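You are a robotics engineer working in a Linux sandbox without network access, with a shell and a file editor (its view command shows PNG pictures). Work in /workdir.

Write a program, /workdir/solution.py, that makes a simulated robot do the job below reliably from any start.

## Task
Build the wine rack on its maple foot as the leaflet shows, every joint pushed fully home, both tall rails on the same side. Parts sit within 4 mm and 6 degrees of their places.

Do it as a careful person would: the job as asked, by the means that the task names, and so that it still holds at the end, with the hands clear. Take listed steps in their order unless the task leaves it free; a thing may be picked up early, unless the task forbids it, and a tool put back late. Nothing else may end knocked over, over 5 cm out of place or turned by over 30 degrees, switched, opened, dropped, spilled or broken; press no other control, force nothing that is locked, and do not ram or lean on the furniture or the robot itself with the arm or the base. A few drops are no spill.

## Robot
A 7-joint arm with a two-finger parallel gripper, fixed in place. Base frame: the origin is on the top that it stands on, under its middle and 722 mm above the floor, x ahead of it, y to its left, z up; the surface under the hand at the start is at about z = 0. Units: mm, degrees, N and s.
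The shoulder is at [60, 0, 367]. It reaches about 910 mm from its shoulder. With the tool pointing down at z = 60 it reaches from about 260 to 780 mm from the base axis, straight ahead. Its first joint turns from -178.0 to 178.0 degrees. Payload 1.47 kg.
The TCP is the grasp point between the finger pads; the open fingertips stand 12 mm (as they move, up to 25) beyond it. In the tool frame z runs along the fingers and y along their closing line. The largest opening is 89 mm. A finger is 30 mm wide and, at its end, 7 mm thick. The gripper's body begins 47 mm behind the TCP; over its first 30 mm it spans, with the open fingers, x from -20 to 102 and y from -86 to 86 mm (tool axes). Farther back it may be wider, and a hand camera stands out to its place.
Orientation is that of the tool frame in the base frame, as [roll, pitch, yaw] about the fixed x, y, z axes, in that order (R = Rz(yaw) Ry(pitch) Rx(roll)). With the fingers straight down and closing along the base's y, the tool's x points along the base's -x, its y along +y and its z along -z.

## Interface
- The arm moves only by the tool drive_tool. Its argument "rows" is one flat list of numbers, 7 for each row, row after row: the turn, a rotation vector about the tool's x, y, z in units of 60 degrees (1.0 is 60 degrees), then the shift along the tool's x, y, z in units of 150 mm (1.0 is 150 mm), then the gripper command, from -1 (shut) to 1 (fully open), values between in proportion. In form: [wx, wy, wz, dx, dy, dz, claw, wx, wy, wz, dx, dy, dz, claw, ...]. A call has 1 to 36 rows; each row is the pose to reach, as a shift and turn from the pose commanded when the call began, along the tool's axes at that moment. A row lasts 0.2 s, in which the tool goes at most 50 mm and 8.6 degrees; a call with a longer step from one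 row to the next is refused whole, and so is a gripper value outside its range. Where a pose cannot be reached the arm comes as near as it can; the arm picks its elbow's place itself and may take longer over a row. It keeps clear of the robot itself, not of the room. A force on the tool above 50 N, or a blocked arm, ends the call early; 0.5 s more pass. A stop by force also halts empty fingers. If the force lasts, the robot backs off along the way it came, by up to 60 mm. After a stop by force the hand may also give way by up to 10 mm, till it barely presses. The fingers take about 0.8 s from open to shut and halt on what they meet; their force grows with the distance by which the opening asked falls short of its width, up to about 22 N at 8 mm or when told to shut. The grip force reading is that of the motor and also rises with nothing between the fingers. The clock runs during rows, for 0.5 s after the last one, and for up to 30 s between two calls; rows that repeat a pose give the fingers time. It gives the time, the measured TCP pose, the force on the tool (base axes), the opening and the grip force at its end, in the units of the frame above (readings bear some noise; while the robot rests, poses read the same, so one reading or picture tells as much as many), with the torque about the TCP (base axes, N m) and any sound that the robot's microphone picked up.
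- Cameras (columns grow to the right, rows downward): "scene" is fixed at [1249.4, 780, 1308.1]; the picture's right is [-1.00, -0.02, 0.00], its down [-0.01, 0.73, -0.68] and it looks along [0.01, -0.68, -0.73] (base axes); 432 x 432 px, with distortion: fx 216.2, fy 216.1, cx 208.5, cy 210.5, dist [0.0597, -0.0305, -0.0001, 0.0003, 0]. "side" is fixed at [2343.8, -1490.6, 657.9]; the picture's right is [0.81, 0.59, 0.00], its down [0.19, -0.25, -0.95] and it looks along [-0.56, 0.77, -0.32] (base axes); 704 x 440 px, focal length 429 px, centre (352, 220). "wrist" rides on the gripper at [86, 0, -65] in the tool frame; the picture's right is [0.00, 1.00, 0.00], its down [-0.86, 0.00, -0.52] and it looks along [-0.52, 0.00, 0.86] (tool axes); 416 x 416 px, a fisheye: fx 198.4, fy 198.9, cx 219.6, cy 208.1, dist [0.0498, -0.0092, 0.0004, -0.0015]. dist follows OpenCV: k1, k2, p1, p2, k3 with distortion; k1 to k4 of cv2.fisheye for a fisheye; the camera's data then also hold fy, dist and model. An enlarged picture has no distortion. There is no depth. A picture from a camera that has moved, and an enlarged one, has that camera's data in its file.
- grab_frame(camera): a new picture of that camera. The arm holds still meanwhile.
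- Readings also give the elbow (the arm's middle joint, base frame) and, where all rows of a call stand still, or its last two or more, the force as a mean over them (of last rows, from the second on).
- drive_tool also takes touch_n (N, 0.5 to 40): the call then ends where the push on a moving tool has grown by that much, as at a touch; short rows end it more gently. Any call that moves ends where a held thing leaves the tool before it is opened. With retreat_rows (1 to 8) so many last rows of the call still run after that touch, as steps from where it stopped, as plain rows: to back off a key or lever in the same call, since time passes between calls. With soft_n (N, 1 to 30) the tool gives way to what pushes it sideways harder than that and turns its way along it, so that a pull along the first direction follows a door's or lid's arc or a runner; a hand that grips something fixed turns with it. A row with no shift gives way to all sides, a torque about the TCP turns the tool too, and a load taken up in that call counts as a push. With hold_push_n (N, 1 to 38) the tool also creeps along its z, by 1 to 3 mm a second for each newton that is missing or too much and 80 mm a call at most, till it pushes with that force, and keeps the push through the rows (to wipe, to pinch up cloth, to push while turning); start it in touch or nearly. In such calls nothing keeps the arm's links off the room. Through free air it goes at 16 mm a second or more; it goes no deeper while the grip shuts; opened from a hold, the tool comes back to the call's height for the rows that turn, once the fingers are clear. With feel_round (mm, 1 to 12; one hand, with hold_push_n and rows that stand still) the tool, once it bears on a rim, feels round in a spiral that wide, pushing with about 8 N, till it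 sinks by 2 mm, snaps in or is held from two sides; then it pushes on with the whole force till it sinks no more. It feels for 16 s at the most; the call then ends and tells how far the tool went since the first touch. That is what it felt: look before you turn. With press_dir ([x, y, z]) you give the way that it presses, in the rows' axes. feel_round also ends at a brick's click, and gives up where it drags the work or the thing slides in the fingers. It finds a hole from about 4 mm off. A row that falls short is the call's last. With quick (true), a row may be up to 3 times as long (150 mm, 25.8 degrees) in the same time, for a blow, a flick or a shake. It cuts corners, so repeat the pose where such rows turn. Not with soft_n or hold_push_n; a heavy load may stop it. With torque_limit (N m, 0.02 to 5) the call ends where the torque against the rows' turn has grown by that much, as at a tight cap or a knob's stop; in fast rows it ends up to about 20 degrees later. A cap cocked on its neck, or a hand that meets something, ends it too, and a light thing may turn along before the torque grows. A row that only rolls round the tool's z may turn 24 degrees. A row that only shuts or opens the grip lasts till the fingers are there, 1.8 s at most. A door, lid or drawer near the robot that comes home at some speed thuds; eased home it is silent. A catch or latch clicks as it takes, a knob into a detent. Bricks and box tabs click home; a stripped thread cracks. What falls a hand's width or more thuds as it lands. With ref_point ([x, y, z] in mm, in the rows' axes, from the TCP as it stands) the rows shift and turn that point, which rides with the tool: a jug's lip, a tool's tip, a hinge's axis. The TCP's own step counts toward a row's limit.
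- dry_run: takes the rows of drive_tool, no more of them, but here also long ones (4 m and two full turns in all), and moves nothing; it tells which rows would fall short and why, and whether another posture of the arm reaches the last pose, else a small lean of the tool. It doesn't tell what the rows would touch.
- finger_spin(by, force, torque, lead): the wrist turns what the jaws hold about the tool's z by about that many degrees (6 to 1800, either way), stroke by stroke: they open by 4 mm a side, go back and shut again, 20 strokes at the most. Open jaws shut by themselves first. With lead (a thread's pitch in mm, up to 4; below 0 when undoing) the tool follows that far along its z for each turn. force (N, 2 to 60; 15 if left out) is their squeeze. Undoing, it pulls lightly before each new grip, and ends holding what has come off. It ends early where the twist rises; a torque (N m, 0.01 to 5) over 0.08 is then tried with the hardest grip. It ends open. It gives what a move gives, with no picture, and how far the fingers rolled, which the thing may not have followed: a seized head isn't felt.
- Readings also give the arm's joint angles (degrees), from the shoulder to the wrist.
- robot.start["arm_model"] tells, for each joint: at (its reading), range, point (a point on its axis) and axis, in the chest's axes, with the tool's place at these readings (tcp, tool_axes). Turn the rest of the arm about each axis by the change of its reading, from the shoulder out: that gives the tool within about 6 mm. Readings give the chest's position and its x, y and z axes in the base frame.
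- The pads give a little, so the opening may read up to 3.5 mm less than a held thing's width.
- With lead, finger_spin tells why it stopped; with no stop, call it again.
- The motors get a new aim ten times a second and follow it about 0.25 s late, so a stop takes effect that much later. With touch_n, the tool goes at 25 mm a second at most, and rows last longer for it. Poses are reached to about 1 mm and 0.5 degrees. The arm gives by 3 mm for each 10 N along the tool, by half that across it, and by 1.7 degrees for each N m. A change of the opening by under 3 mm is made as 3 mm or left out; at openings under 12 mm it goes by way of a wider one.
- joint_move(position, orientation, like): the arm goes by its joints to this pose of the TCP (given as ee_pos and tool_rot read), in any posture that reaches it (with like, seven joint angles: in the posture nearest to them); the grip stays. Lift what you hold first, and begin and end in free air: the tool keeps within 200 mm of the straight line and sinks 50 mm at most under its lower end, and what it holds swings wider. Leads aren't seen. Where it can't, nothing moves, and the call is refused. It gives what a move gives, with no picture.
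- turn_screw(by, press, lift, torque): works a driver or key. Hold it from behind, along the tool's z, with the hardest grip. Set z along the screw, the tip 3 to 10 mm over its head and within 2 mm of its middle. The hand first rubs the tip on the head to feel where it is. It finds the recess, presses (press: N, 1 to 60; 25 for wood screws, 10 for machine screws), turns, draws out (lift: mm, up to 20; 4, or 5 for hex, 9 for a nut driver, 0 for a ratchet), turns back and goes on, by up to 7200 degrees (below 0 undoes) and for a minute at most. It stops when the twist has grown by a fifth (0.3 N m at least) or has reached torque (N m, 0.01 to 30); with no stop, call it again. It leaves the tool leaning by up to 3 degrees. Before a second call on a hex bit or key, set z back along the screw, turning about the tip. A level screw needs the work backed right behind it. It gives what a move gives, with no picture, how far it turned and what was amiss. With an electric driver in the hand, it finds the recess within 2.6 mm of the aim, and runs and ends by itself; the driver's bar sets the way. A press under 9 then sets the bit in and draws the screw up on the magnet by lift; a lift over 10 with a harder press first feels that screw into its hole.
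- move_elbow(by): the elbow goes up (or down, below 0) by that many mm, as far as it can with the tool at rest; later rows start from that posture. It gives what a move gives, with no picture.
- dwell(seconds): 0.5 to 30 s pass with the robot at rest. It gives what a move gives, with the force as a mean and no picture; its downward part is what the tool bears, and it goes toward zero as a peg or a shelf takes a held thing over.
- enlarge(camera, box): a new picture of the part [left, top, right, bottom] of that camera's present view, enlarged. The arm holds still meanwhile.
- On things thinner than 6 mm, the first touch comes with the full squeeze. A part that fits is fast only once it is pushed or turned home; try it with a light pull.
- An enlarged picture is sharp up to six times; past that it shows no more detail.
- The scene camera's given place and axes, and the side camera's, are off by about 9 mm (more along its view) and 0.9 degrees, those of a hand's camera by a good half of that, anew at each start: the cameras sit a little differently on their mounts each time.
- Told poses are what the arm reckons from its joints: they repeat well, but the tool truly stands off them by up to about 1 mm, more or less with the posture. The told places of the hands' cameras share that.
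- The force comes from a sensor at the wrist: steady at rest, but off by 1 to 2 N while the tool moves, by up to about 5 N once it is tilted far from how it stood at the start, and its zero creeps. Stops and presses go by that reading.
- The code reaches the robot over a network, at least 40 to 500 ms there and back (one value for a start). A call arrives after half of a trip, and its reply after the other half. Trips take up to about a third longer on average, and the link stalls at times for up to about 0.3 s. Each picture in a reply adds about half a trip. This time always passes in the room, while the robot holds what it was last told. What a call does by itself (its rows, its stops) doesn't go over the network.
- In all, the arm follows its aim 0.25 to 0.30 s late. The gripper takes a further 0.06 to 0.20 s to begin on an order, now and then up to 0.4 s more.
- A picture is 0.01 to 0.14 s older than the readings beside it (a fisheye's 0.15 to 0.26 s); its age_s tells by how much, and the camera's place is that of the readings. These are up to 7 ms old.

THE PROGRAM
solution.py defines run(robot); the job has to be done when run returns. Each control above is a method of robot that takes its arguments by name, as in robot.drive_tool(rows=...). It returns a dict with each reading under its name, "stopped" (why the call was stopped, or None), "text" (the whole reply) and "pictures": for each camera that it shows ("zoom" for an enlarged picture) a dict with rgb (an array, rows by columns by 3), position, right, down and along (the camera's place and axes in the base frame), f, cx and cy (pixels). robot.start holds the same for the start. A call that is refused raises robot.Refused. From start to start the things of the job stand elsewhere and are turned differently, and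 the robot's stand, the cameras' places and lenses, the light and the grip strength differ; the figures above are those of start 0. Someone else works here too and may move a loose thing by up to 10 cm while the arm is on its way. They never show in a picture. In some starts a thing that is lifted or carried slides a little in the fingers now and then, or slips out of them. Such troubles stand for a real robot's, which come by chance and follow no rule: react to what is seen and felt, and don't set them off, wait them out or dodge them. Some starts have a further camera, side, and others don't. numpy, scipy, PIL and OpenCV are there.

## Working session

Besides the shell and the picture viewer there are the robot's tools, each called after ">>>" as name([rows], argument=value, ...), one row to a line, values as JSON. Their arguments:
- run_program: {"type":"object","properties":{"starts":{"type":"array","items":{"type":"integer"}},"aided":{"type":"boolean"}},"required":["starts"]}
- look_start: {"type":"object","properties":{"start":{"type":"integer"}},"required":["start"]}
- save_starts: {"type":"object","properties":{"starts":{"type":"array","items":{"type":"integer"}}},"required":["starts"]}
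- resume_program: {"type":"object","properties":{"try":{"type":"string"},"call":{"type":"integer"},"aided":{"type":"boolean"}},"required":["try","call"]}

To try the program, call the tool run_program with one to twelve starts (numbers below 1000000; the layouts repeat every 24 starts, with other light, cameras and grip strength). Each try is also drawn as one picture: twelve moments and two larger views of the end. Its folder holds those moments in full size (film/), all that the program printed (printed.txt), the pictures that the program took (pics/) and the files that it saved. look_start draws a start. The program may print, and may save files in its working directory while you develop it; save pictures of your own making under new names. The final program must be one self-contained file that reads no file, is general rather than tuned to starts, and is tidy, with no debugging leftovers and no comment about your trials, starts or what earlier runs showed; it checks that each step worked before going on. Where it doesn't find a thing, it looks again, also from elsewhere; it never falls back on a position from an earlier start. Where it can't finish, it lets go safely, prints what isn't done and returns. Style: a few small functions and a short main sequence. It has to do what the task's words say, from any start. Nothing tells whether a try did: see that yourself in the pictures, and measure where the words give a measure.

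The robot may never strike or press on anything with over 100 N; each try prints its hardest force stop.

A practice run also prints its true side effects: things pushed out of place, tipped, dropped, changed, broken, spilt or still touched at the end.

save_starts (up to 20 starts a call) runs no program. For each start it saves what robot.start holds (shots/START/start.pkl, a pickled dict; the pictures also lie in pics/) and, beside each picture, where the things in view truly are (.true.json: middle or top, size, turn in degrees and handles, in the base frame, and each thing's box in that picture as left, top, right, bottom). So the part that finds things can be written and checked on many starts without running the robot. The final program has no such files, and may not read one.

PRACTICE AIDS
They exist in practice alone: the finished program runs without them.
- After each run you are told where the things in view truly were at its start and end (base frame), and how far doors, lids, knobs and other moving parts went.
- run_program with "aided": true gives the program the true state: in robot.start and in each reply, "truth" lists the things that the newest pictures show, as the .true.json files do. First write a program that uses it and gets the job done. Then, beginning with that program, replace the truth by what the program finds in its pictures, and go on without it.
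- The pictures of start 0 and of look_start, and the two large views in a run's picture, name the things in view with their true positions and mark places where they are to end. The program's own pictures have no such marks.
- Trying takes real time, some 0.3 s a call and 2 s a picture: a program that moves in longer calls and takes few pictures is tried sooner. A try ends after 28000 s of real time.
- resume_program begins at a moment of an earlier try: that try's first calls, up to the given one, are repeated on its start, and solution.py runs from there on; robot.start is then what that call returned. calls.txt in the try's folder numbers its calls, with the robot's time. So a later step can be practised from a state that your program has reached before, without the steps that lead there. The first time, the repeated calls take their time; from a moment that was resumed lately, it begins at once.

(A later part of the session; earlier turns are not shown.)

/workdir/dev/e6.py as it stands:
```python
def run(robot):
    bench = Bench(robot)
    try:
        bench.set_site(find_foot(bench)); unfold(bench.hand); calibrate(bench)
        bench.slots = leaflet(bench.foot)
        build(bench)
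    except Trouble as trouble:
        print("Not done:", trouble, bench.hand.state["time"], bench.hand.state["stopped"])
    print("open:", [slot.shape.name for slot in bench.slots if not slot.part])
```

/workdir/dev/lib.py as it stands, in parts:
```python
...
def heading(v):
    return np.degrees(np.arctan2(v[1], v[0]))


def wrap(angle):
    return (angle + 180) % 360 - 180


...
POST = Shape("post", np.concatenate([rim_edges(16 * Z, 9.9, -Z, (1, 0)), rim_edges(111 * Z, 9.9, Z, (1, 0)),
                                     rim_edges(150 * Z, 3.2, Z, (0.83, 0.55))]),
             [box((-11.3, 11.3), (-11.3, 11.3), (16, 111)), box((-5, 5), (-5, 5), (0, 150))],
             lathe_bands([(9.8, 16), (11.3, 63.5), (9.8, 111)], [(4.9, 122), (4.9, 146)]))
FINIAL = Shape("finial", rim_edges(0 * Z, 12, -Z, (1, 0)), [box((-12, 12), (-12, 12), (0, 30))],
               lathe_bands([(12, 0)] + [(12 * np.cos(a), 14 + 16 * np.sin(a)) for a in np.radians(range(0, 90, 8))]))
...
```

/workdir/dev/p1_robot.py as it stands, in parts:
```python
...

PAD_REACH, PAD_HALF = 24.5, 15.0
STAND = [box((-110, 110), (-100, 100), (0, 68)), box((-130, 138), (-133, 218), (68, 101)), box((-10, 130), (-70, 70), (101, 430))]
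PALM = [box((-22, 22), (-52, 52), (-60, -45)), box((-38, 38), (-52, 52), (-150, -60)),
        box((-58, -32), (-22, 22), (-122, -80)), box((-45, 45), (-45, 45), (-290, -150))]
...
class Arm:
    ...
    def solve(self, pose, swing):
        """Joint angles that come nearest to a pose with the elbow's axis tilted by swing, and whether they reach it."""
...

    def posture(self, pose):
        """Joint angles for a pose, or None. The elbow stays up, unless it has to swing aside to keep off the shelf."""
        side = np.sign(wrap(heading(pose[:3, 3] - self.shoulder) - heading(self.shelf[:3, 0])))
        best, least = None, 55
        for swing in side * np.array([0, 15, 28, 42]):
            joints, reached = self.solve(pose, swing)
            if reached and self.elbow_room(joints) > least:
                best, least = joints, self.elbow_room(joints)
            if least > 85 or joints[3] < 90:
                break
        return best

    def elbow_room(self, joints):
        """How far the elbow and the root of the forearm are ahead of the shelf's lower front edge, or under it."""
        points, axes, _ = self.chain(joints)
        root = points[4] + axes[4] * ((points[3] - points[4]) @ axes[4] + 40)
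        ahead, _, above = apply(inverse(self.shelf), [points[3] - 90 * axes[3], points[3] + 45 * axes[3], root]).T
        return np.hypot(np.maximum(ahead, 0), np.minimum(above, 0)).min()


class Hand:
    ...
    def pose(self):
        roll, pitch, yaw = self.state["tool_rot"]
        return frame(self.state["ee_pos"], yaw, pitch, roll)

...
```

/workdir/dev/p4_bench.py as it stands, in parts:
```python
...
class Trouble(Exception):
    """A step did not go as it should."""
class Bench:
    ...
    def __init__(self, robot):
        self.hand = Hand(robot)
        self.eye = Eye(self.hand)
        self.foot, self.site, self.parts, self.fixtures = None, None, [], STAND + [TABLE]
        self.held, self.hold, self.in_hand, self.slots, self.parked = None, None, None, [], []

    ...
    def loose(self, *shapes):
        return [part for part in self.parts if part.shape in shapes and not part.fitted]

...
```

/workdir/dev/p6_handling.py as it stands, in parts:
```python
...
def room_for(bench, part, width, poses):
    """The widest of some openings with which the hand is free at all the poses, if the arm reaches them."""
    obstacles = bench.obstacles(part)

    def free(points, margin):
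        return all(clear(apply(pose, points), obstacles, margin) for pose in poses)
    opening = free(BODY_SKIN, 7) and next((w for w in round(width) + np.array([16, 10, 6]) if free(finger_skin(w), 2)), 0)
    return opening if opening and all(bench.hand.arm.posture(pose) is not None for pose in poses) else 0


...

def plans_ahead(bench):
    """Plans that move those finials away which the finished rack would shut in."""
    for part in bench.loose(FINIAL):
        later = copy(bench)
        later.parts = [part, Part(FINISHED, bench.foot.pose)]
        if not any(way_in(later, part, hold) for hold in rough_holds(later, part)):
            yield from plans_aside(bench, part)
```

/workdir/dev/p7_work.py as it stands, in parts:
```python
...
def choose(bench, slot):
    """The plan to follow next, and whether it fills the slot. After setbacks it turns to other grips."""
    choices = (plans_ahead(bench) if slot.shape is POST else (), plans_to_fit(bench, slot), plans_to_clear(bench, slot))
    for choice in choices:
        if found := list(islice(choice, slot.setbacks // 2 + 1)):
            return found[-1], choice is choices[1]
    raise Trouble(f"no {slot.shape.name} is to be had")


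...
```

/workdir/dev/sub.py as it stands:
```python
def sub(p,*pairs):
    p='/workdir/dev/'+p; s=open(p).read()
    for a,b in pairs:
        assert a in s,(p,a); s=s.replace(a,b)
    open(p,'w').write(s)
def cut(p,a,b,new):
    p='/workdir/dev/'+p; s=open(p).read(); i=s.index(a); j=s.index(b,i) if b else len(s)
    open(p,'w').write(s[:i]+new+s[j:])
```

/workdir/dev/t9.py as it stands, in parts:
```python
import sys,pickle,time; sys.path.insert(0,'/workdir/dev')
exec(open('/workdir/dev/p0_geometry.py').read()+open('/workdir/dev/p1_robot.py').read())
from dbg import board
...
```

```bash
cd /workdir/dev; cat s4.py fake.py ck.py lg.sh sub.py mk.sh; cat /tmp/bash_jobs.1000/f653d77dae80/stdout | cut -c1-260 | tail -30
```

```text
from fake import *
import sys
SH={'tall':TALL,'low':LOW,'runner':RUNNER,'post':POST,'finial':FINIAL}
def scene(s):
    c,yaw,R=dbg.board(s); site=frame([*(c+R@[-30,0]),12],yaw); b=fake(s,site); b.parts=[b.foot]
    for t in dbg.truth(s):
        sh=next((v for k,v in SH.items() if k in t['name'].split()),None)
        if sh is None: continue
        at=np.array(t['centre'])-Z*sh.height/2
        if sh is FINIAL and t['centre'][2]==12: pose=lying(sh,at*[1,1,0],t['yaw'])
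        else: pose=frame(at,t['yaw']+(90 if sh is RUNNER else 0))
        b.parts.append(Part(sh,pose))
    while missing(b,FINIAL): b.parts.append(Part(FINIAL,site@frame([100,250,0])))
    b.slots=leaflet(b.foot)
    return b
def desc(b,part,hold,t,l):
    g=inverse(part.pose)@t.tool; e=Rotation.from_matrix((frame(roll=180)@hold.grip)[:3,:3]).as_euler('XYZ',degrees=True)
    return f"{part.shape.name}{part.middle[:2].round()}{'' if part.upright else 'L'} p{e[1]:.0f} r{np.degrees(np.arcsin(t.tool[2,1])):.0f} tilt{np.degrees(np.arccos(min(1,-t.tool[2,2]))):.0f} x{hold.grip[0,3]:.0f} z{hold.grip[2,3]:.0f} o{t.opening}/{l.opening} b{t.back}/{l.back} j3 {b.hand.arm.posture(backed(t.tool,t.back))[2]:.0f}/{b.hand.arm.posture(raised(l.tool,HOVER[part.shape]))[2]:.0f} j7 {b.hand.arm.posture(t.tool)[6]:.0f}/{b.hand.arm.posture(l.tool)[6]:.0f}"
def play(b,out):
    for _ in range(24):
        slot=next((s for s in b.slots if not s.part),None)
        if not slot: return
        t0=time.time()
        try: p,fit=choose(b,slot)
        except Trouble: p=None
        if not p or len(b.parked)>3: out.append(f"NONE {slot.shape.name} {[(q.middle.round(),q.upright) for q in b.loose(slot.shape)]}"); return
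        part,hold,t,l=p; d=desc(b,*p)
        put(b,lift_off(t.tool,t.back)[1],hold.width); b.held,b.in_hand=part,inverse(hold.grip); r=b.route(raised(l.tool,HOVER[part.shape])); b.held=None
        d+=f' legs{len(r)}' if r else ' NOROUTE'
        part.pose=l.tool@inverse(hold.grip); put(b,backed(l.tool,l.back),l.opening); dt=time.time()-t0
        if fit: part.fitted=True; slot.part=part
        else: b.parked.append(part.middle); d='PARK '+d+f' -> {apply(inverse(b.site),part.middle).round()}'
        if not fit or dt>5 or not r or 'L p' in d or VERB: out.append(d+f' {dt:.1f}s')
VERB=len(sys.argv)<4
def one(s):
    b=scene(s); t=time.time(); out=[]; play(b,out)
    return '\n   '.join([f'{s} {time.time()-t:.0f}s']+out)
if __name__=='__main__':
    from multiprocessing import Pool
    with Pool(2) as P:
        for r in P.imap(one,map(int,sys.argv[1:])): print(r,flush=True)
from s1 import *
import lib
lib.log=lambda *a: print(*[round(x, 2) if isinstance(x, float) else x for x in a])
class FakeRobot:
    def __init__(s,n): s.start=pickle.load(open(f'/workdir/shots/{n%24}/start.pkl','rb'))
    def dwell(s,**k): return s.start
    def grab_frame(s,**k): return s.start
def fake(n,site):
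    b=Bench(FakeRobot(n)); b.set_site(site); put(b,next(p for p in b.viewpoints(apply(site,[100,100,0]),340) if b.hand.arm.posture(p) is not None)); return b
def put(b,p,w=None):
    b.hand.aim=p; b.hand.state=dict(b.hand.state,ee_pos=p[:3,3],tool_rot=Rotation.from_matrix(p[:3,:3]).as_euler('xyz',degrees=True),grip_width=w or 40); b.hand.state['joint angles']=b.hand.arm.posture(p)
import sys,glob,time; sys.path.insert(0,'/workdir/dev')
from lib import *
import lib, dbg
from mont import mont
lib.log=lambda *a: print(*[round(x, 2) if isinstance(x, float) else x for x in a])
def ck(path):
    d=lib._U(open(path,'rb')).load(); run=path.rsplit('/',1)[0]
    fs=[f for f in sorted(glob.glob(run+'/pics/*.png'),key=lambda f:int(f.split('/')[-1].split('_')[0])) if '/000_' not in f and ('wrist' in f or 'zoom' in f)]
    vs=[]
    for x in d['more'].get('views',[]):
        v=View.__new__(View); v.__dict__.update(x); v.file=fs[v.n]; v.rgb=cv2.imread(v.file)[:,:,::-1].copy(); v.image=cv2.GaussianBlur(v.rgb.astype(np.float32),(0,0),0.7); vs.append(v)
    return d,vs
def cks(run,tag): return sorted(glob.glob(f'/workdir/runs/{run}/*_{tag}.pkl'))
def overlay(v,items,k=2,others=()):
    im=cv2.resize(np.ascontiguousarray(v.rgb[:,:,::-1]),None,fx=k,fy=k,interpolation=cv2.INTER_CUBIC)
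    for sh,p in items:
        pts=apply(p,sh.outline(apply(inverse(p),v.camera[:3,3]))[0]); pts=pts[v.shows(pts,others)]
        for a in v.project(pts): cv2.circle(im,tuple(int(round(((x+.5)*k-.5)*16)) for x in a),14,(0,255,0),-1,shift=4)
    return im
def bench_at(path):
    from fake import FakeRobot
    d=lib._U(open(path,'rb')).load(); n=int(path.split('_start')[1].split('/')[0]); b=Bench(FakeRobot(n))
    vars(b).update(d['bench']); b.eye.mount,b.eye.place,b.hand.aim,b.hand.claw,b.hand.arm.shelf=d['mount'],d['place'],d['aim'],d['claw'],d['shelf']
    b.hand.state=dict(b.hand.state,ee_pos=d['aim'][:3,3],tool_rot=Rotation.from_matrix(d['aim'][:3,:3]).as_euler('xyz',degrees=True),grip_width=44.4*(d['claw']+1)); b.hand.state['joint angles']=b.hand.arm.posture(d['aim'])
    return b,d['more']
#!/bin/bash
# compact log view: lg.sh run [n]
grep -v '^seen\|^unfold\|^sight\|^held\|^pushed\|^gripped\|^at grip\|^above\|^corr\|^lifted' /workdir/runs/$1/log.txt | sed 's/  */ /g; s/\[ /[/g; s/ \]/]/g; s/stopped in row/row/; s/-0\. /0 /g; s/0\. /0 /g; s/-\?0\.\]/0]/g' | cut -c1-${3:-120} | tail -${2:-20}
def sub(p,*pairs):
    p='/workdir/dev/'+p; s=open(p).read()
    for a,b in pairs:
        assert a in s,(p,a); s=s.replace(a,b)
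    open(p,'w').write(s)
def cut(p,a,b,new):
    p='/workdir/dev/'+p; s=open(p).read(); i=s.index(a); j=s.index(b,i) if b else len(s)
    open(p,'w').write(s[:i]+new+s[j:])
#!/bin/bash
# usage: mk.sh extra.py  -> solution.py = library + extra
cd /workdir; cat dev/p[0-9]_*.py > dev/lib.py; cat dev/lib.py "$@" > solution.py
   PARK finial[ 465. -137.]L p60 r0 tilt30 x-19 z23 o40/40 b55/55 j3 0/-1 j7 0/166 legs1 -> [ 30. 253.  20.] 0.8s
14 68s
   post[410. -22.] p0 r0 tilt0 x0 z140 o26/26 b55/55 j3 -104/0 j7 -23/-5 legs3 7.1s
   post[340. -22.] p0 r0 tilt0 x0 z140 o26/26 b55/55 j3 -117/0 j7 -48/5 legs4 10.0s
   post[270. -22.] p-15 r0 tilt15 x-1 z143 o26/26 b55/55 j3 -117/-101 j7 -42/-21 legs1 6.8s
   tall rail[ 375. -697.] p35 r0 tilt35 x-46 z59 o28/28 b55/55 j3 1/-97 j7 -97/112 legs3 6.0s
   low rail[ 375. -753.] p30 r18 tilt35 x-44 z53 o33/33 b55/55 j3 1/-109 j7 -106/58 legs3 12.8s
   finial[ 201. -234.] p45 r0 tilt45 x-7 z42 o40/40 b55/55 j3 -65/-97 j7 90/136 legs3 10.7s
15 32s
16 57s
   tall rail[ 375. -697.] p35 r0 tilt35 x-46 z59 o28/28 b55/55 j3 1/-97 j7 -97/112 legs3 5.2s
   low rail[ 375. -753.] p30 r18 tilt35 x-44 z53 o33/33 b55/55 j3 1/-109 j7 -106/58 legs3 14.8s
   PARK finial[ 190. -194.]L p90 r0 tilt0 x-15 z15 o49/49 b55/55 j3 -82/-0 j7 -56/-106 legs3 -> [120. 253.  12.] 4.2s
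   PARK finial[ 465. -137.]L p60 r0 tilt30 x-19 z23 o40/40 b55/55 j3 -0/-1 j7 0/166 legs1 -> [ 30. 253.  20.] 0.9s
   finial[ 375. -137.] p0 r0 tilt0 x0 z28 o40/40 b55/55 j3 -0/-113 j7 7/-68 legs3 5.2s
17 57s
   post[340. -22.] p0 r0 tilt0 x0 z140 o26/26 b55/55 j3 -118/0 j7 -48/5 legs4 5.9s
   tall rail[ 375. -697.] p35 r0 tilt35 x-46 z59 o28/28 b55/55 j3 1/-97 j7 -97/112 legs3 5.5s
   low rail[ 375. -753.] p30 r18 tilt35 x-44 z53 o33/33 b55/55 j3 1/-109 j7 -105/58 legs3 13.8s
   finial[ 237. -115.] p-10 r0 tilt10 x-0 z30 o40/40 b55/55 j3 -92/-0 j7 -0/-47 legs3 5.0s
   PARK finial[427.  34.]L p90 r0 tilt0 x-16 z15 o43/49 b55/55 j3 0/0 j7 -30/94 legs1 -> [120. 267.  12.] 1.6s
   PARK finial[ 465. -123.]L p60 r0 tilt30 x-19 z23 o40/40 b55/55 j3 0/-1 j7 -0/166 legs1 -> [ 30. 253.  20.] 0.5s
18 54s
   post[340. -22.] p0 r0 tilt0 x0 z140 o26/26 b55/55 j3 -118/0 j7 -48/5 legs4 5.2s
   tall rail[ 375. -697.] p35 r0 tilt35 x-46 z59 o28/28 b55/55 j3 1/-97 j7 -97/112 legs3 5.7s
   low rail[ 375. -753.] p30 r18 tilt35 x-44 z53 o33/33 b55/55 j3 1/-109 j7 -106/58 legs3 13.4s
   PARK finial[ 188. -101.]L p80 r0 tilt10 x-18 z15 o49/49 b55/55 j3 -86/-1 j7 34/-81 legs3 -> [120. 253.  12.] 3.4s
   PARK finial[ 465. -137.]L p60 r0 tilt30 x-19 z23 o40/40 b55/55 j3 0/-1 j7 0/166 legs1 -> [ 30. 253.  20.] 0.5s
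19 38s
   post[270.  28.] p-15 r0 tilt15 x-1 z143 o26/26 b55/55 j3 118/-113 j7 33/-28 legs4 10.1s
```

```bash
kill -- -$(cat /tmp/bash_jobs.1000/f653d77dae80/pid) 2>/dev/null; cd /workdir/dev; export OMP_NUM_THREADS=1 OPENBLAS_NUM_THREADS=1
python - <<'E'
from sub import *
cut('p1_robot.py','    def posture(self, pose):','    def elbow_room','''    def posture(self, pose, swings=SWINGS):
        """Joint angles for a pose, or None. The elbow stays up, unless it has to swing aside to keep off the shelf."""
        side = np.sign(wrap(heading(pose[:3, 3] - self.shoulder) - heading(self.shelf[:3, 0])))
        for swing in swings:
            joints, reached = self.solve(pose, side * swing)
            if reached and self.elbow_room(joints) > (70 if swing else 55):
                return joints
            if joints[3] < 90:
                break
        return None

''')
sub('p1_robot.py',('PAD_REACH, PAD_HALF = 24.5, 15.0\n','PAD_REACH, PAD_HALF = 24.5, 15.0\nSWINGS = (0, 15, 28, 42)\n'))
sub('p4_bench.py',("self.held, self.hold, self.in_hand, self.slots, self.parked = None, None, None, [], []","self.held, self.hold, self.in_hand, self.slots, self.parked, self.swings = None, None, None, [], [], SWINGS"))
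sub('p6_handling.py',("all(bench.hand.arm.posture(pose) is not None for pose in poses)","all(bench.hand.arm.posture(pose, bench.swings) is not None for pose in poses)"),
 ('''def plans_ahead(bench):
    """Plans that move those finials away which the finished rack would shut in."""
    for part in bench.loose(FINIAL):''','''def plans_ahead(bench, slot):
    """Plans that move those finials away, before the posts go in, which the finished rack would shut in."""
    for part in bench.loose(FINIAL) if slot.shape is POST else ():'''))
cut('p7_work.py','    choices = (plans_ahead','    raise Trouble(f"no {slot','''    for planner, bench.swings in product((plans_ahead, plans_to_fit, plans_to_clear), (SWINGS[:1], SWINGS)):
        if found := list(islice(planner(bench, slot), slot.setbacks // 2 + 1)):
            return found[-1], planner is plans_to_fit
''')
E
./mk.sh dev/e6.py; timeout 560 python s4.py 14 16 | cut -c1-170
```

```text
14 27s
   tall rail[ 375. -585.] p0 r0 tilt0 x0 z55 o28/28 b55/55 j3 0/0 j7 -62/42 legs1 2.1s
   low rail[ 375. -641.] p0 r0 tilt0 x0 z44 o28/28 b55/55 j3 0/0 j7 -64/30 legs1 0.4s
   PARK finial[ 201. -234.] p25 r0 tilt25 x5 z32 o40/40 b55/55 j3 -0/0 j7 169/-153 legs2 -> [ 60. 309.  15.] 3.4s
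   post[480. -22.] p0 r0 tilt0 x0 z140 o26/26 b55/55 j3 0/0 j7 -3/6 legs1 2.2s
   post[410. -22.] p-15 r0 tilt15 x-1 z143 o26/26 b55/55 j3 0/-0 j7 8/-3 legs1 1.5s
   post[340. -22.] p-30 r0 tilt30 x2 z144 o26/26 b55/55 j3 -0/0 j7 -2/15 legs2 2.2s
   post[270. -22.] p-45 r0 tilt45 x7 z143 o26/26 b55/55 j3 -0/0 j7 -2/3 legs2 3.1s
   runner[ 375. -200.] p0 r0 tilt0 x0 z28 o40/40 b55/55 j3 0/0 j7 -32/-61 legs3 2.0s
   runner[ 375. -143.] p-15 r0 tilt15 x-1 z32 o40/40 b55/55 j3 -0/-0 j7 -12/-29 legs2 1.2s
   tall rail[ 375. -697.] p35 r0 tilt35 x-46 z59 o28/28 b55/55 j3 1/0 j7 -97/-152 legs2 1.1s
   low rail[ 375. -753.] p30 r18 tilt35 x-44 z53 o33/33 b55/55 j3 1/0 j7 -106/-162 legs2 2.5s
   finial[ 549. -352.] p-10 r0 tilt10 x-0 z30 o40/40 b35/55 j3 1/-0 j7 131/-48 legs2 1.2s
   finial[ 508. -284.] p-10 r0 tilt10 x-0 z30 o40/40 b55/55 j3 0/-0 j7 0/-28 legs2 0.6s
   finial[ 549. -238.] p-30 r0 tilt30 x2 z32 o40/30 b55/55 j3 -0/-0 j7 -14/-29 legs2 0.8s
   finial[405. -81.] p35 r0 tilt35 x-4 z32 o40/40 b55/55 j3 0/-0 j7 -168/155 legs2 2.5s
16 26s
   tall rail[ 375. -585.] p0 r0 tilt0 x0 z55 o28/28 b55/55 j3 -0/-0 j7 -62/42 legs1 1.9s
   low rail[ 375. -641.] p0 r0 tilt0 x0 z44 o28/28 b55/55 j3 -0/-0 j7 -64/30 legs1 0.4s
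   post[480. -22.] p0 r0 tilt0 x0 z140 o26/26 b55/55 j3 0/-0 j7 -3/6 legs1 0.6s
   post[410. -22.] p-15 r0 tilt15 x-1 z143 o26/26 b55/55 j3 0/-0 j7 8/-3 legs1 0.7s
   post[340. -22.] p-30 r0 tilt30 x2 z144 o26/26 b55/55 j3 -0/-0 j7 -2/-7 legs2 1.6s
   post[270. -22.] p-45 r0 tilt45 x7 z143 o26/26 b55/55 j3 -0/0 j7 -2/3 legs2 2.3s
   runner[ 375. -200.] p0 r0 tilt0 x0 z28 o40/40 b55/55 j3 -0/-0 j7 -32/-61 legs3 2.0s
   runner[ 375. -143.] p-15 r0 tilt15 x-1 z32 o40/40 b55/55 j3 -0/-0 j7 -12/-29 legs2 1.0s
   tall rail[ 375. -697.] p35 r0 tilt35 x-46 z59 o28/28 b55/55 j3 1/0 j7 -97/-152 legs2 1.1s
   low rail[ 375. -753.] p30 r18 tilt35 x-44 z53 o33/33 b55/55 j3 1/0 j7 -106/-162 legs2 2.6s
   finial[ 514. -117.] p0 r0 tilt0 x0 z28 o40/40 b55/55 j3 -0/-0 j7 -6/-39 legs1 0.6s
   finial[ 466. -104.] p0 r0 tilt0 x0 z28 o40/40 b55/55 j3 -0/0 j7 6/-20 legs2 0.8s
   finial[423. -76.] p0 r0 tilt0 x0 z28 o34/40 b55/55 j3 -0/-0 j7 6/-55 legs2 1.2s
   PARK finial[ 190. -194.]L p65 r0 tilt25 x-24 z15 o49/49 b55/55 j3 -0/-1 j7 -6/-42 legs2 -> [120. 253.  12.] 6.6s
   PARK finial[ 465. -137.]L p60 r-0 tilt30 x-19 z23 o40/40 b55/55 j3 -0/-1 j7 0/166 legs1 -> [ 30. 253.  20.] 0.7s
   finial[ 375. -137.] p35 r0 tilt35 x-4 z32 o40/40 b55/55 j3 -0/-0 j7 170/155 legs2 1.7s
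```

>>> run_program(starts=[0,1,2,5,7,8])

```text
start 0: the program ran to its end; ended at 10 s after 4 calls; force stops 1, the hardest at 50 N; side effects: none; picture: runs/035_start0/film.png
truly, at the start (base frame, mm): tall notched rail middle [375.0, -585.0, 45.0], turned 180.0 degrees; low scalloped rail middle [375.0, -641.0, 35.0], turned 180.0 degrees; notched maple runner middle [346.0, -203.0, 25.0], turned -91.0 degrees; tall notched rail middle [375.0, -697.0, 45.0], turned 180.0 degrees; low scalloped rail middle [375.0, -753.0, 35.0], turned 180.0 degrees; notched maple runner middle [375.0, -143.0, 25.0], turned 90.0 degrees; turned walnut post middle [480.0, -22.0, 89.0], turned 90.0 degrees; red finial middle [249.0, -63.0, 27.0], turned 15.0 degrees; turned walnut post middle [410.0, -22.0, 89.0], turned 90.0 degrees; red finial middle [526.0, -158.0, 27.0], turned -174.0 degrees; turned walnut post middle [340.0, -22.0, 89.0], turned 90.0 degrees; turned walnut post middle [270.0, -22.0, 89.0], turned 90.0 degrees; red finial middle [156.0, -116.0, 12.0], turned 25.0 degrees; wine rack leaflet middle [38.0, -415.0, 133.0], turned 107.0 degrees; maple rack foot middle [345.0, -390.0, 25.0], turned 90.0 degrees
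truly, at the end (base frame, mm): tall notched rail middle [375.0, -585.0, 45.0], turned 180.0 degrees; low scalloped rail middle [375.0, -641.0, 35.0], turned 180.0 degrees; notched maple runner middle [346.0, -203.0, 25.0], turned -91.0 degrees; tall notched rail middle [375.0, -697.0, 45.0], turned 180.0 degrees; low scalloped rail middle [375.0, -753.0, 35.0], turned 180.0 degrees; notched maple runner middle [375.0, -143.0, 25.0], turned 90.0 degrees; turned walnut post middle [480.0, -22.0, 89.0], turned 90.0 degrees; red finial middle [249.0, -63.0, 27.0], turned 15.0 degrees; turned walnut post middle [410.0, -22.0, 89.0], turned 90.0 degrees; turned walnut post middle [340.0, -22.0, 89.0], turned 90.0 degrees; red finial middle [455.0, -85.0, 27.0], turned 143.0 degrees; turned walnut post middle [270.0, -22.0, 89.0], turned 90.0 degrees; red finial middle [156.0, -116.0, 12.0], turned 25.0 degrees; wine rack leaflet middle [38.0, -415.0, 133.0], turned 107.0 degrees; gift box leaflet middle [-127.0, -240.0, 851.0], turned 90.0 degrees
Not done: the arm was stopped while it unfolded 10.2 the force on the tool passed its limit at 50 N (the readings are from after the stop); the commanded pose is now the measured one
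open: []

start 1: the program ran to its end; ended at 188 s after 120 calls; force stops 0; side effects: none; picture: runs/035_start1/film.png
truly, at the start (base frame, mm): tall notched rail middle [679.0, -148.0, 45.0], turned -135.0 degrees; low scalloped rail middle [755.0, -185.0, 35.0], turned -135.0 degrees; notched maple runner middle [587.0, 159.0, 25.0], turned -143.0 degrees; tall notched rail middle [758.0, -228.0, 45.0], turned -135.0 degrees; low scalloped rail middle [798.0, -267.0, 35.0], turned -135.0 degrees; notched maple runner middle [365.0, 99.0, 25.0], turned 125.0 degrees; turned walnut post middle [355.0, 324.0, 89.0], turned 135.0 degrees; red finial middle [440.0, 287.0, 27.0], turned 121.0 degrees; turned walnut post middle [305.0, 274.0, 89.0], turned 135.0 degrees; red finial middle [247.0, 153.0, 27.0], turned 56.0 degrees; turned walnut post middle [256.0, 225.0, 89.0], turned 135.0 degrees; red finial middle [300.0, 180.0, 27.0], turned 135.0 degrees; turned walnut post middle [206.0, 175.0, 89.0], turned 135.0 degrees; red finial middle [274.0, 105.0, 27.0], turned 53.0 degrees; maple rack foot middle [520.0, -32.0, 25.0], turned 135.0 degrees; wine rack parts board middle [541.0, -11.0, 15.0], turned 135.0 degrees
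truly, at the end (base frame, mm): tall notched rail middle [679.0, -148.0, 45.0], turned -135.0 degrees; low scalloped rail middle [755.0, -185.0, 35.0], turned -135.0 degrees; notched maple runner middle [587.0, 159.0, 25.0], turned -143.0 degrees; tall notched rail middle [758.0, -228.0, 45.0], turned -135.0 degrees; low scalloped rail middle [798.0, -267.0, 35.0], turned -135.0 degrees; notched maple runner middle [365.0, 99.0, 25.0], turned 125.0 degrees; turned walnut post middle [355.0, 324.0, 89.0], turned 135.0 degrees; red finial middle [440.0, 287.0, 27.0], turned 121.0 degrees; turned walnut post middle [305.0, 274.0, 89.0], turned 135.0 degrees; red finial middle [247.0, 153.0, 27.0], turned 56.0 degrees; turned walnut post middle [256.0, 225.0, 89.0], turned 135.0 degrees; red finial middle [300.0, 180.0, 27.0], turned 135.0 degrees; turned walnut post middle [206.0, 175.0, 89.0], turned 135.0 degrees; red finial middle [274.0, 105.0, 27.0], turned 53.0 degrees; maple rack foot middle [520.0, -32.0, 25.0], turned 135.0 degrees; wine rack parts board middle [541.0, -11.0, 15.0], turned 135.0 degrees
Trying again: the arm was stopped on its way
Trying again: the arm was stopped on its way
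Trying again: the arm was stopped on its way
Trying again: the arm was stopped on its way
Trying again: the arm was stopped on its way
Trying again: the arm was stopped on its way
Trying again: the arm was stopped on its way
Trying again: the arm was stopped on its way
open: ['tall rail', 'low rail', 'post', 'post', 'post', 'post', 'runner', 'runner', 'tall rail', 'low rail', 'finial', 'finial', 'finial', 'finial']

start 2: the program crashed; ended at 132 s after 65 calls; force stops 0; side effects: wr neck0 is still touched; picture: runs/035_start2/film.png
truly, at the start (base frame, mm): tall notched rail middle [375.0, -585.0, 45.0], turned 180.0 degrees; low scalloped rail middle [375.0, -641.0, 35.0], turned 180.0 degrees; notched maple runner middle [375.0, -200.0, 25.0], turned 90.0 degrees; tall notched rail middle [375.0, -697.0, 45.0], turned 180.0 degrees; low scalloped rail middle [375.0, -753.0, 35.0], turned 180.0 degrees; notched maple runner middle [375.0, -143.0, 25.0], turned 90.0 degrees; turned walnut post middle [480.0, -22.0, 89.0], turned 90.0 degrees; red finial middle [522.0, -10.0, 27.0], turned -174.0 degrees; turned walnut post middle [410.0, -22.0, 89.0], turned 90.0 degrees; red finial middle [239.0, -179.0, 27.0], turned 2.0 degrees; turned walnut post middle [340.0, -22.0, 89.0], turned 90.0 degrees; red finial middle [386.0, -71.0, 27.0], turned 140.0 degrees; turned walnut post middle [270.0, -22.0, 89.0], turned 90.0 degrees; red finial middle [281.0, 22.0, 15.0], turned -147.0 degrees; maple rack foot middle [345.0, -390.0, 25.0], turned 90.0 degrees; wine rack parts board middle [375.0, -390.0, 15.0], turned 90.0 degrees
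truly, at the end (base frame, mm): tall notched rail middle [406.0, -390.0, 130.0], turned 90.0 degrees; low scalloped rail middle [375.0, -641.0, 35.0], turned 180.0 degrees; notched maple runner middle [375.0, -200.0, 25.0], turned 90.0 degrees; tall notched rail middle [375.0, -697.0, 45.0], turned 180.0 degrees; low scalloped rail middle [375.0, -753.0, 35.0], turned 180.0 degrees; notched maple runner middle [375.0, -143.0, 25.0], turned 90.0 degrees; turned walnut post middle [480.0, -22.0, 89.0], turned 90.0 degrees; turned walnut post middle [410.0, -22.0, 89.0], turned 90.0 degrees; red finial middle [239.0, -179.0, 27.0], turned 2.0 degrees; turned walnut post middle [340.0, -22.0, 89.0], turned 90.0 degrees; red finial middle [386.0, -71.0, 27.0], turned 140.0 degrees; turned walnut post middle [270.0, -22.0, 89.0], turned 90.0 degrees; maple rack foot middle [345.0, -390.0, 25.0], turned 90.0 degrees; wine rack parts board middle [375.0, -390.0, 15.0], turned 90.0 degrees; wine rack leaflet middle [3.0, -417.0, 133.0], turned 101.0 degrees
Traceback (most recent call last):
  File "solution.py", line 1301, in run
    build(bench)
    ~~~~~^^^^^^^
  File "solution.py", line 1268, in build
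    advance(bench, slot)
    ~~~~~~~^^^^^^^^^^^^^
  File "solution.py", line 1241, in advance
    insert(bench, slot, leaving)
    ~~~~~~^^^^^^^^^^^^^^^^^^^^^^
  File "solution.py", line 1182, in insert
    seat = measure(bench, slot)
  File "solution.py", line 1152, in measure
    save(bench, "measure", views=views, part=part, supports=supports)  # DEBUG
    ~~~~^^^^^^^^^^^^^^^^^^^^^^^^^^^^^^^^^^^^^^^^^^^^^^^^^^^^^^^^^^^^^
  File "solution.py", line 1291, in save
    with open(f"{b.hand.state['time']:06.1f}_{tag}.pkl", "wb") as f: _P(f).dump(d)  # DEBUG
                                                                     ~~~~~~~~~~^^^
_pickle.PicklingError: Can't pickle <class '<run_path>.Hold'>: import of module '<run_path>' failed

start 5: the program ran to its end; ended at 134 s after 99 calls; force stops 0; side effects: none; picture: runs/035_start5/film.png
truly, at the start (base frame, mm): tall notched rail middle [608.0, -78.0, 45.0], turned -135.0 degrees; low scalloped rail middle [648.0, -117.0, 35.0], turned -135.0 degrees; notched maple runner middle [336.0, 195.0, 25.0], turned 135.0 degrees; tall notched rail middle [687.0, -157.0, 45.0], turned -135.0 degrees; low scalloped rail middle [727.0, -197.0, 35.0], turned -135.0 degrees; notched maple runner middle [296.0, 235.0, 25.0], turned 135.0 degrees; turned walnut post middle [284.0, 395.0, 89.0], turned 135.0 degrees; red finial middle [505.0, 226.0, 27.0], turned 180.0 degrees; turned walnut post middle [235.0, 345.0, 89.0], turned 135.0 degrees; red finial middle [313.0, 430.0, 27.0], turned -68.0 degrees; turned walnut post middle [185.0, 296.0, 89.0], turned 135.0 degrees; red finial middle [457.0, 255.0, 27.0], turned -15.0 degrees; turned walnut post middle [136.0, 246.0, 89.0], turned 135.0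 degrees; red finial middle [419.0, 337.0, 27.0], turned 86.0 degrees; wine rack parts board middle [470.0, 60.0, 15.0], turned 135.0 degrees; maple rack foot middle [449.0, 39.0, 25.0], turned 135.0 degrees
truly, at the end (base frame, mm): tall notched rail middle [608.0, -78.0, 45.0], turned -135.0 degrees; low scalloped rail middle [648.0, -117.0, 35.0], turned -135.0 degrees; notched maple runner middle [336.0, 195.0, 25.0], turned 135.0 degrees; tall notched rail middle [687.0, -157.0, 45.0], turned -135.0 degrees; low scalloped rail middle [727.0, -197.0, 35.0], turned -135.0 degrees; notched maple runner middle [296.0, 235.0, 25.0], turned 135.0 degrees; turned walnut post middle [284.0, 395.0, 89.0], turned 135.0 degrees; red finial middle [505.0, 226.0, 27.0], turned 180.0 degrees; turned walnut post middle [235.0, 345.0, 89.0], turned 135.0 degrees; red finial middle [313.0, 430.0, 27.0], turned -68.0 degrees; turned walnut post middle [185.0, 296.0, 89.0], turned 135.0 degrees; red finial middle [457.0, 255.0, 27.0], turned -15.0 degrees; turned walnut post middle [136.0, 246.0, 89.0], turned 135.0 degrees; red finial middle [419.0, 337.0, 27.0], turned 86.0 degrees; maple rack foot middle [449.0, 39.0, 25.0], turned 135.0 degrees; wine rack parts board middle [470.0, 60.0, 15.0], turned 135.0 degrees
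Trying again: the arm was stopped on its way
Trying again: the arm was stopped on its way
Trying again: the arm was stopped on its way
Trying again: the arm was stopped on its way
Trying again: the arm was stopped on its way
Trying again: the arm was stopped on its way
Trying again: the arm was stopped on its way
Trying again: the arm was stopped on its way
open: ['tall rail', 'low rail', 'post', 'post', 'post', 'post', 'runner', 'runner', 'tall rail', 'low rail', 'finial', 'finial', 'finial', 'finial']

start 7: the program ran to its end; ended at 166 s after 121 calls; force stops 0; side effects: none; picture: runs/035_start7/film.png
truly, at the start (base frame, mm): tall notched rail middle [679.0, -148.0, 45.0], turned -135.0 degrees; low scalloped rail middle [718.0, -188.0, 35.0], turned -135.0 degrees; notched maple runner middle [407.0, 124.0, 25.0], turned 135.0 degrees; tall notched rail middle [758.0, -228.0, 45.0], turned -135.0 degrees; low scalloped rail middle [798.0, -267.0, 35.0], turned -135.0 degrees; notched maple runner middle [366.0, 164.0, 25.0], turned 135.0 degrees; turned walnut post middle [355.0, 324.0, 89.0], turned 135.0 degrees; red finial middle [541.0, 153.0, 27.0], turned -122.0 degrees; turned walnut post middle [305.0, 274.0, 89.0], turned 135.0 degrees; red finial middle [305.0, -21.0, 15.0], turned 134.0 degrees; turned walnut post middle [256.0, 225.0, 89.0], turned 135.0 degrees; red finial middle [385.0, 292.0, 27.0], turned -176.0 degrees; turned walnut post middle [206.0, 175.0, 89.0], turned 135.0 degrees; red finial middle [255.0, 58.0, 27.0], turned -164.0 degrees
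truly, at the end (base frame, mm): tall notched rail middle [679.0, -148.0, 45.0], turned -135.0 degrees; low scalloped rail middle [718.0, -188.0, 35.0], turned -135.0 degrees; notched maple runner middle [407.0, 124.0, 25.0], turned 135.0 degrees; tall notched rail middle [758.0, -228.0, 45.0], turned -135.0 degrees; low scalloped rail middle [798.0, -267.0, 35.0], turned -135.0 degrees; notched maple runner middle [366.0, 164.0, 25.0], turned 135.0 degrees; turned walnut post middle [355.0, 324.0, 89.0], turned 135.0 degrees; red finial middle [541.0, 153.0, 27.0], turned -122.0 degrees; turned walnut post middle [305.0, 274.0, 89.0], turned 135.0 degrees; red finial middle [305.0, -21.0, 15.0], turned 134.0 degrees; turned walnut post middle [256.0, 225.0, 89.0], turned 135.0 degrees; red finial middle [385.0, 292.0, 27.0], turned -176.0 degrees; turned walnut post middle [206.0, 175.0, 89.0], turned 135.0 degrees; red finial middle [255.0, 58.0, 27.0], turned -164.0 degrees; maple rack foot middle [520.0, -32.0, 25.0], turned 135.0 degrees; wine rack parts board middle [541.0, -11.0, 15.0], turned 135.0 degrees
Trying again: the arm was stopped on its way
Trying again: the arm was stopped on its way
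Trying again: the arm was stopped on its way
Trying again: the arm was stopped on its way
Trying again: the arm was stopped on its way
Trying again: the arm was stopped on its way
Trying again: the arm was stopped on its way
Trying again: the arm was stopped on its way
open: ['tall rail', 'low rail', 'post', 'post', 'post', 'post', 'runner', 'runner', 'tall rail', 'low rail', 'finial', 'finial', 'finial', 'finial']

start 8: the program crashed; ended at 108 s after 65 calls; force stops 0; side effects: wr neck0 is still touched; picture: runs/035_start8/film.png
truly, at the start (base frame, mm): tall notched rail middle [375.0, -585.0, 45.0], turned 180.0 degrees; low scalloped rail middle [372.0, -670.0, 35.0], turned 0.0 degrees; notched maple runner middle [375.0, -200.0, 25.0], turned 90.0 degrees; tall notched rail middle [375.0, -697.0, 45.0], turned 180.0 degrees; low scalloped rail middle [375.0, -753.0, 35.0], turned -180.0 degrees; notched maple runner middle [446.0, -95.0, 25.0], turned -85.0 degrees; turned walnut post middle [480.0, -22.0, 89.0], turned 90.0 degrees; red finial middle [261.0, -97.0, 27.0], turned 147.0 degrees; turned walnut post middle [410.0, -22.0, 89.0], turned 90.0 degrees; red finial middle [515.0, -259.0, 27.0], turned -152.0 degrees; turned walnut post middle [340.0, -22.0, 89.0], turned 90.0 degrees; turned walnut post middle [270.0, -22.0, 89.0], turned 90.0 degrees; red finial middle [203.0, -99.0, 15.0], turned 104.0 degrees; wine rack leaflet middle [17.0, -475.0, 133.0], turned 90.0 degrees; maple rack foot middle [345.0, -390.0, 25.0], turned 90.0 degrees
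truly, at the end (base frame, mm): tall notched rail middle [406.0, -389.0, 130.0], turned 91.0 degrees; low scalloped rail middle [372.0, -670.0, 35.0], turned 0.0 degrees; notched maple runner middle [375.0, -200.0, 25.0], turned 90.0 degrees; tall notched rail middle [375.0, -697.0, 45.0], turned -180.0 degrees; low scalloped rail middle [375.0, -753.0, 35.0], turned -180.0 degrees; notched maple runner middle [446.0, -95.0, 25.0], turned -85.0 degrees; turned walnut post middle [480.0, -22.0, 89.0], turned 90.0 degrees; red finial middle [261.0, -97.0, 27.0], turned 147.0 degrees; turned walnut post middle [410.0, -22.0, 89.0], turned 90.0 degrees; red finial middle [515.0, -259.0, 27.0], turned -152.0 degrees; turned walnut post middle [340.0, -22.0, 89.0], turned 90.0 degrees; red finial middle [379.0, 43.0, 12.0], turned -28.0 degrees; turned walnut post middle [270.0, -22.0, 89.0], turned 90.0 degrees; red finial middle [203.0, -99.0, 15.0], turned 104.0 degrees; maple rack foot middle [345.0, -390.0, 25.0], turned 90.0 degrees; wine rack parts board middle [375.0, -390.0, 15.0], turned 90.0 degrees
Traceback (most recent call last):
  File "solution.py", line 1301, in run
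    build(bench)
    ~~~~~^^^^^^^
  File "solution.py", line 1268, in build
    advance(bench, slot)
    ~~~~~~~^^^^^^^^^^^^^
  File "solution.py", line 1241, in advance
    insert(bench, slot, leaving)
    ~~~~~~^^^^^^^^^^^^^^^^^^^^^^
  File "solution.py", line 1182, in insert
    seat = measure(bench, slot)
  File "solution.py", line 1152, in measure
    save(bench, "measure", views=views, part=part, supports=supports)  # DEBUG
    ~~~~^^^^^^^^^^^^^^^^^^^^^^^^^^^^^^^^^^^^^^^^^^^^^^^^^^^^^^^^^^^^^
  File "solution.py", line 1291, in save
    with open(f"{b.hand.state['time']:06.1f}_{tag}.pkl", "wb") as f: _P(f).dump(d)  # DEBUG
                                                                     ~~~~~~~~~~^^^
_pickle.PicklingError: Can't pickle <class '<run_path>.Hold'>: import of module '<run_path>' failed
```

```bash
cd /workdir/runs; cat 035_start0/log.txt; cat 035_start0/calls.txt | cut -c1-400; echo; grep -v '^seen' 035_start1/log.txt | cut -c1-200 | head -30; grep -n -i "refus" 035_start1/calls.txt | head -3 | cut -c1-700; sed -n 36,50p 035_start1/calls.txt | cut -c1-330
```

```text
foot 0 [ 345.49 -394.52   15.36] 0.99
unfold [-155.8  -24.7   44.9  129.9   18.4   69.2   74.7] [-150.8  -22.7   40.8  129.9   15.8   68.5   77. ]
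1 1.2 s dwell
2 1.6 s grab_frame
3 8.7 s joint_move
4 10.2 s joint_move

foot 0 [523.41 -30.05   9.13] 0.95
unfold [-97.1 -53.1  70.8 129.1  50.1  80.  130.9] [-97.1 -53.1  70.8 129.1  50.1  80.  130.9]
unfold [-97.1 -53.1  70.8 114.1  50.1  95.  130.9] [-96.  -51.   71.2 114.5  48.5  93.2 132.1]
unfold [-97.1    0.   141.51 103.     0.    77.   130.9 ] [-88.8   0.1 133.4 103.1  -0.3  76.9 131.3]
unfold [ 44.41  12.     0.   103.     0.    65.     0.  ] [ 42.9  12.1   1.5 103.   -0.2  65.    0.3]
sighting [-3.88  6.48 -3.24  0.35  0.11 -0.07] 1.0
sighting [-7.4   2.76 -3.4   0.16  0.27 -0.02] 0.99
sighting [-5.68 -1.41 -3.22 -0.28  0.14 -0.06] 0.97
sighting [-8.69  3.34 -2.87 -0.    0.33 -0.05] 0.98
mount [-2.4  -0.03 -4.32  0.24  0.16 -0.67] foot [519.26 -31.74  12.  ] 45.02 worst 0.25
TROUBLE the arm was stopped on its way 53.1 None
TROUBLE the arm was stopped on its way 71.6 None
TROUBLE the arm was stopped on its way 90.0 None
TROUBLE the arm was stopped on its way 108.7 None
TROUBLE the arm was stopped on its way 128.6 None
TROUBLE the arm was stopped on its way 148.3 None
TROUBLE the arm was stopped on its way 167.8 None
TROUBLE the arm was stopped on its way 187.4 None
36 57.5 s joint_move
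37 60.3 s joint_move
38 61.5 s dwell
39 61.8 s grab_frame
40 65.0 s joint_move
41 66.9 s joint_move
42 68.2 s dwell
43 68.5 s grab_frame
44 70.4 s joint_move
45 71.6 s dwell
46 71.9 s grab_frame
47 76.0 s joint_move
48 78.7 s joint_move
49 80.0 s dwell
50 80.3 s grab_frame
```

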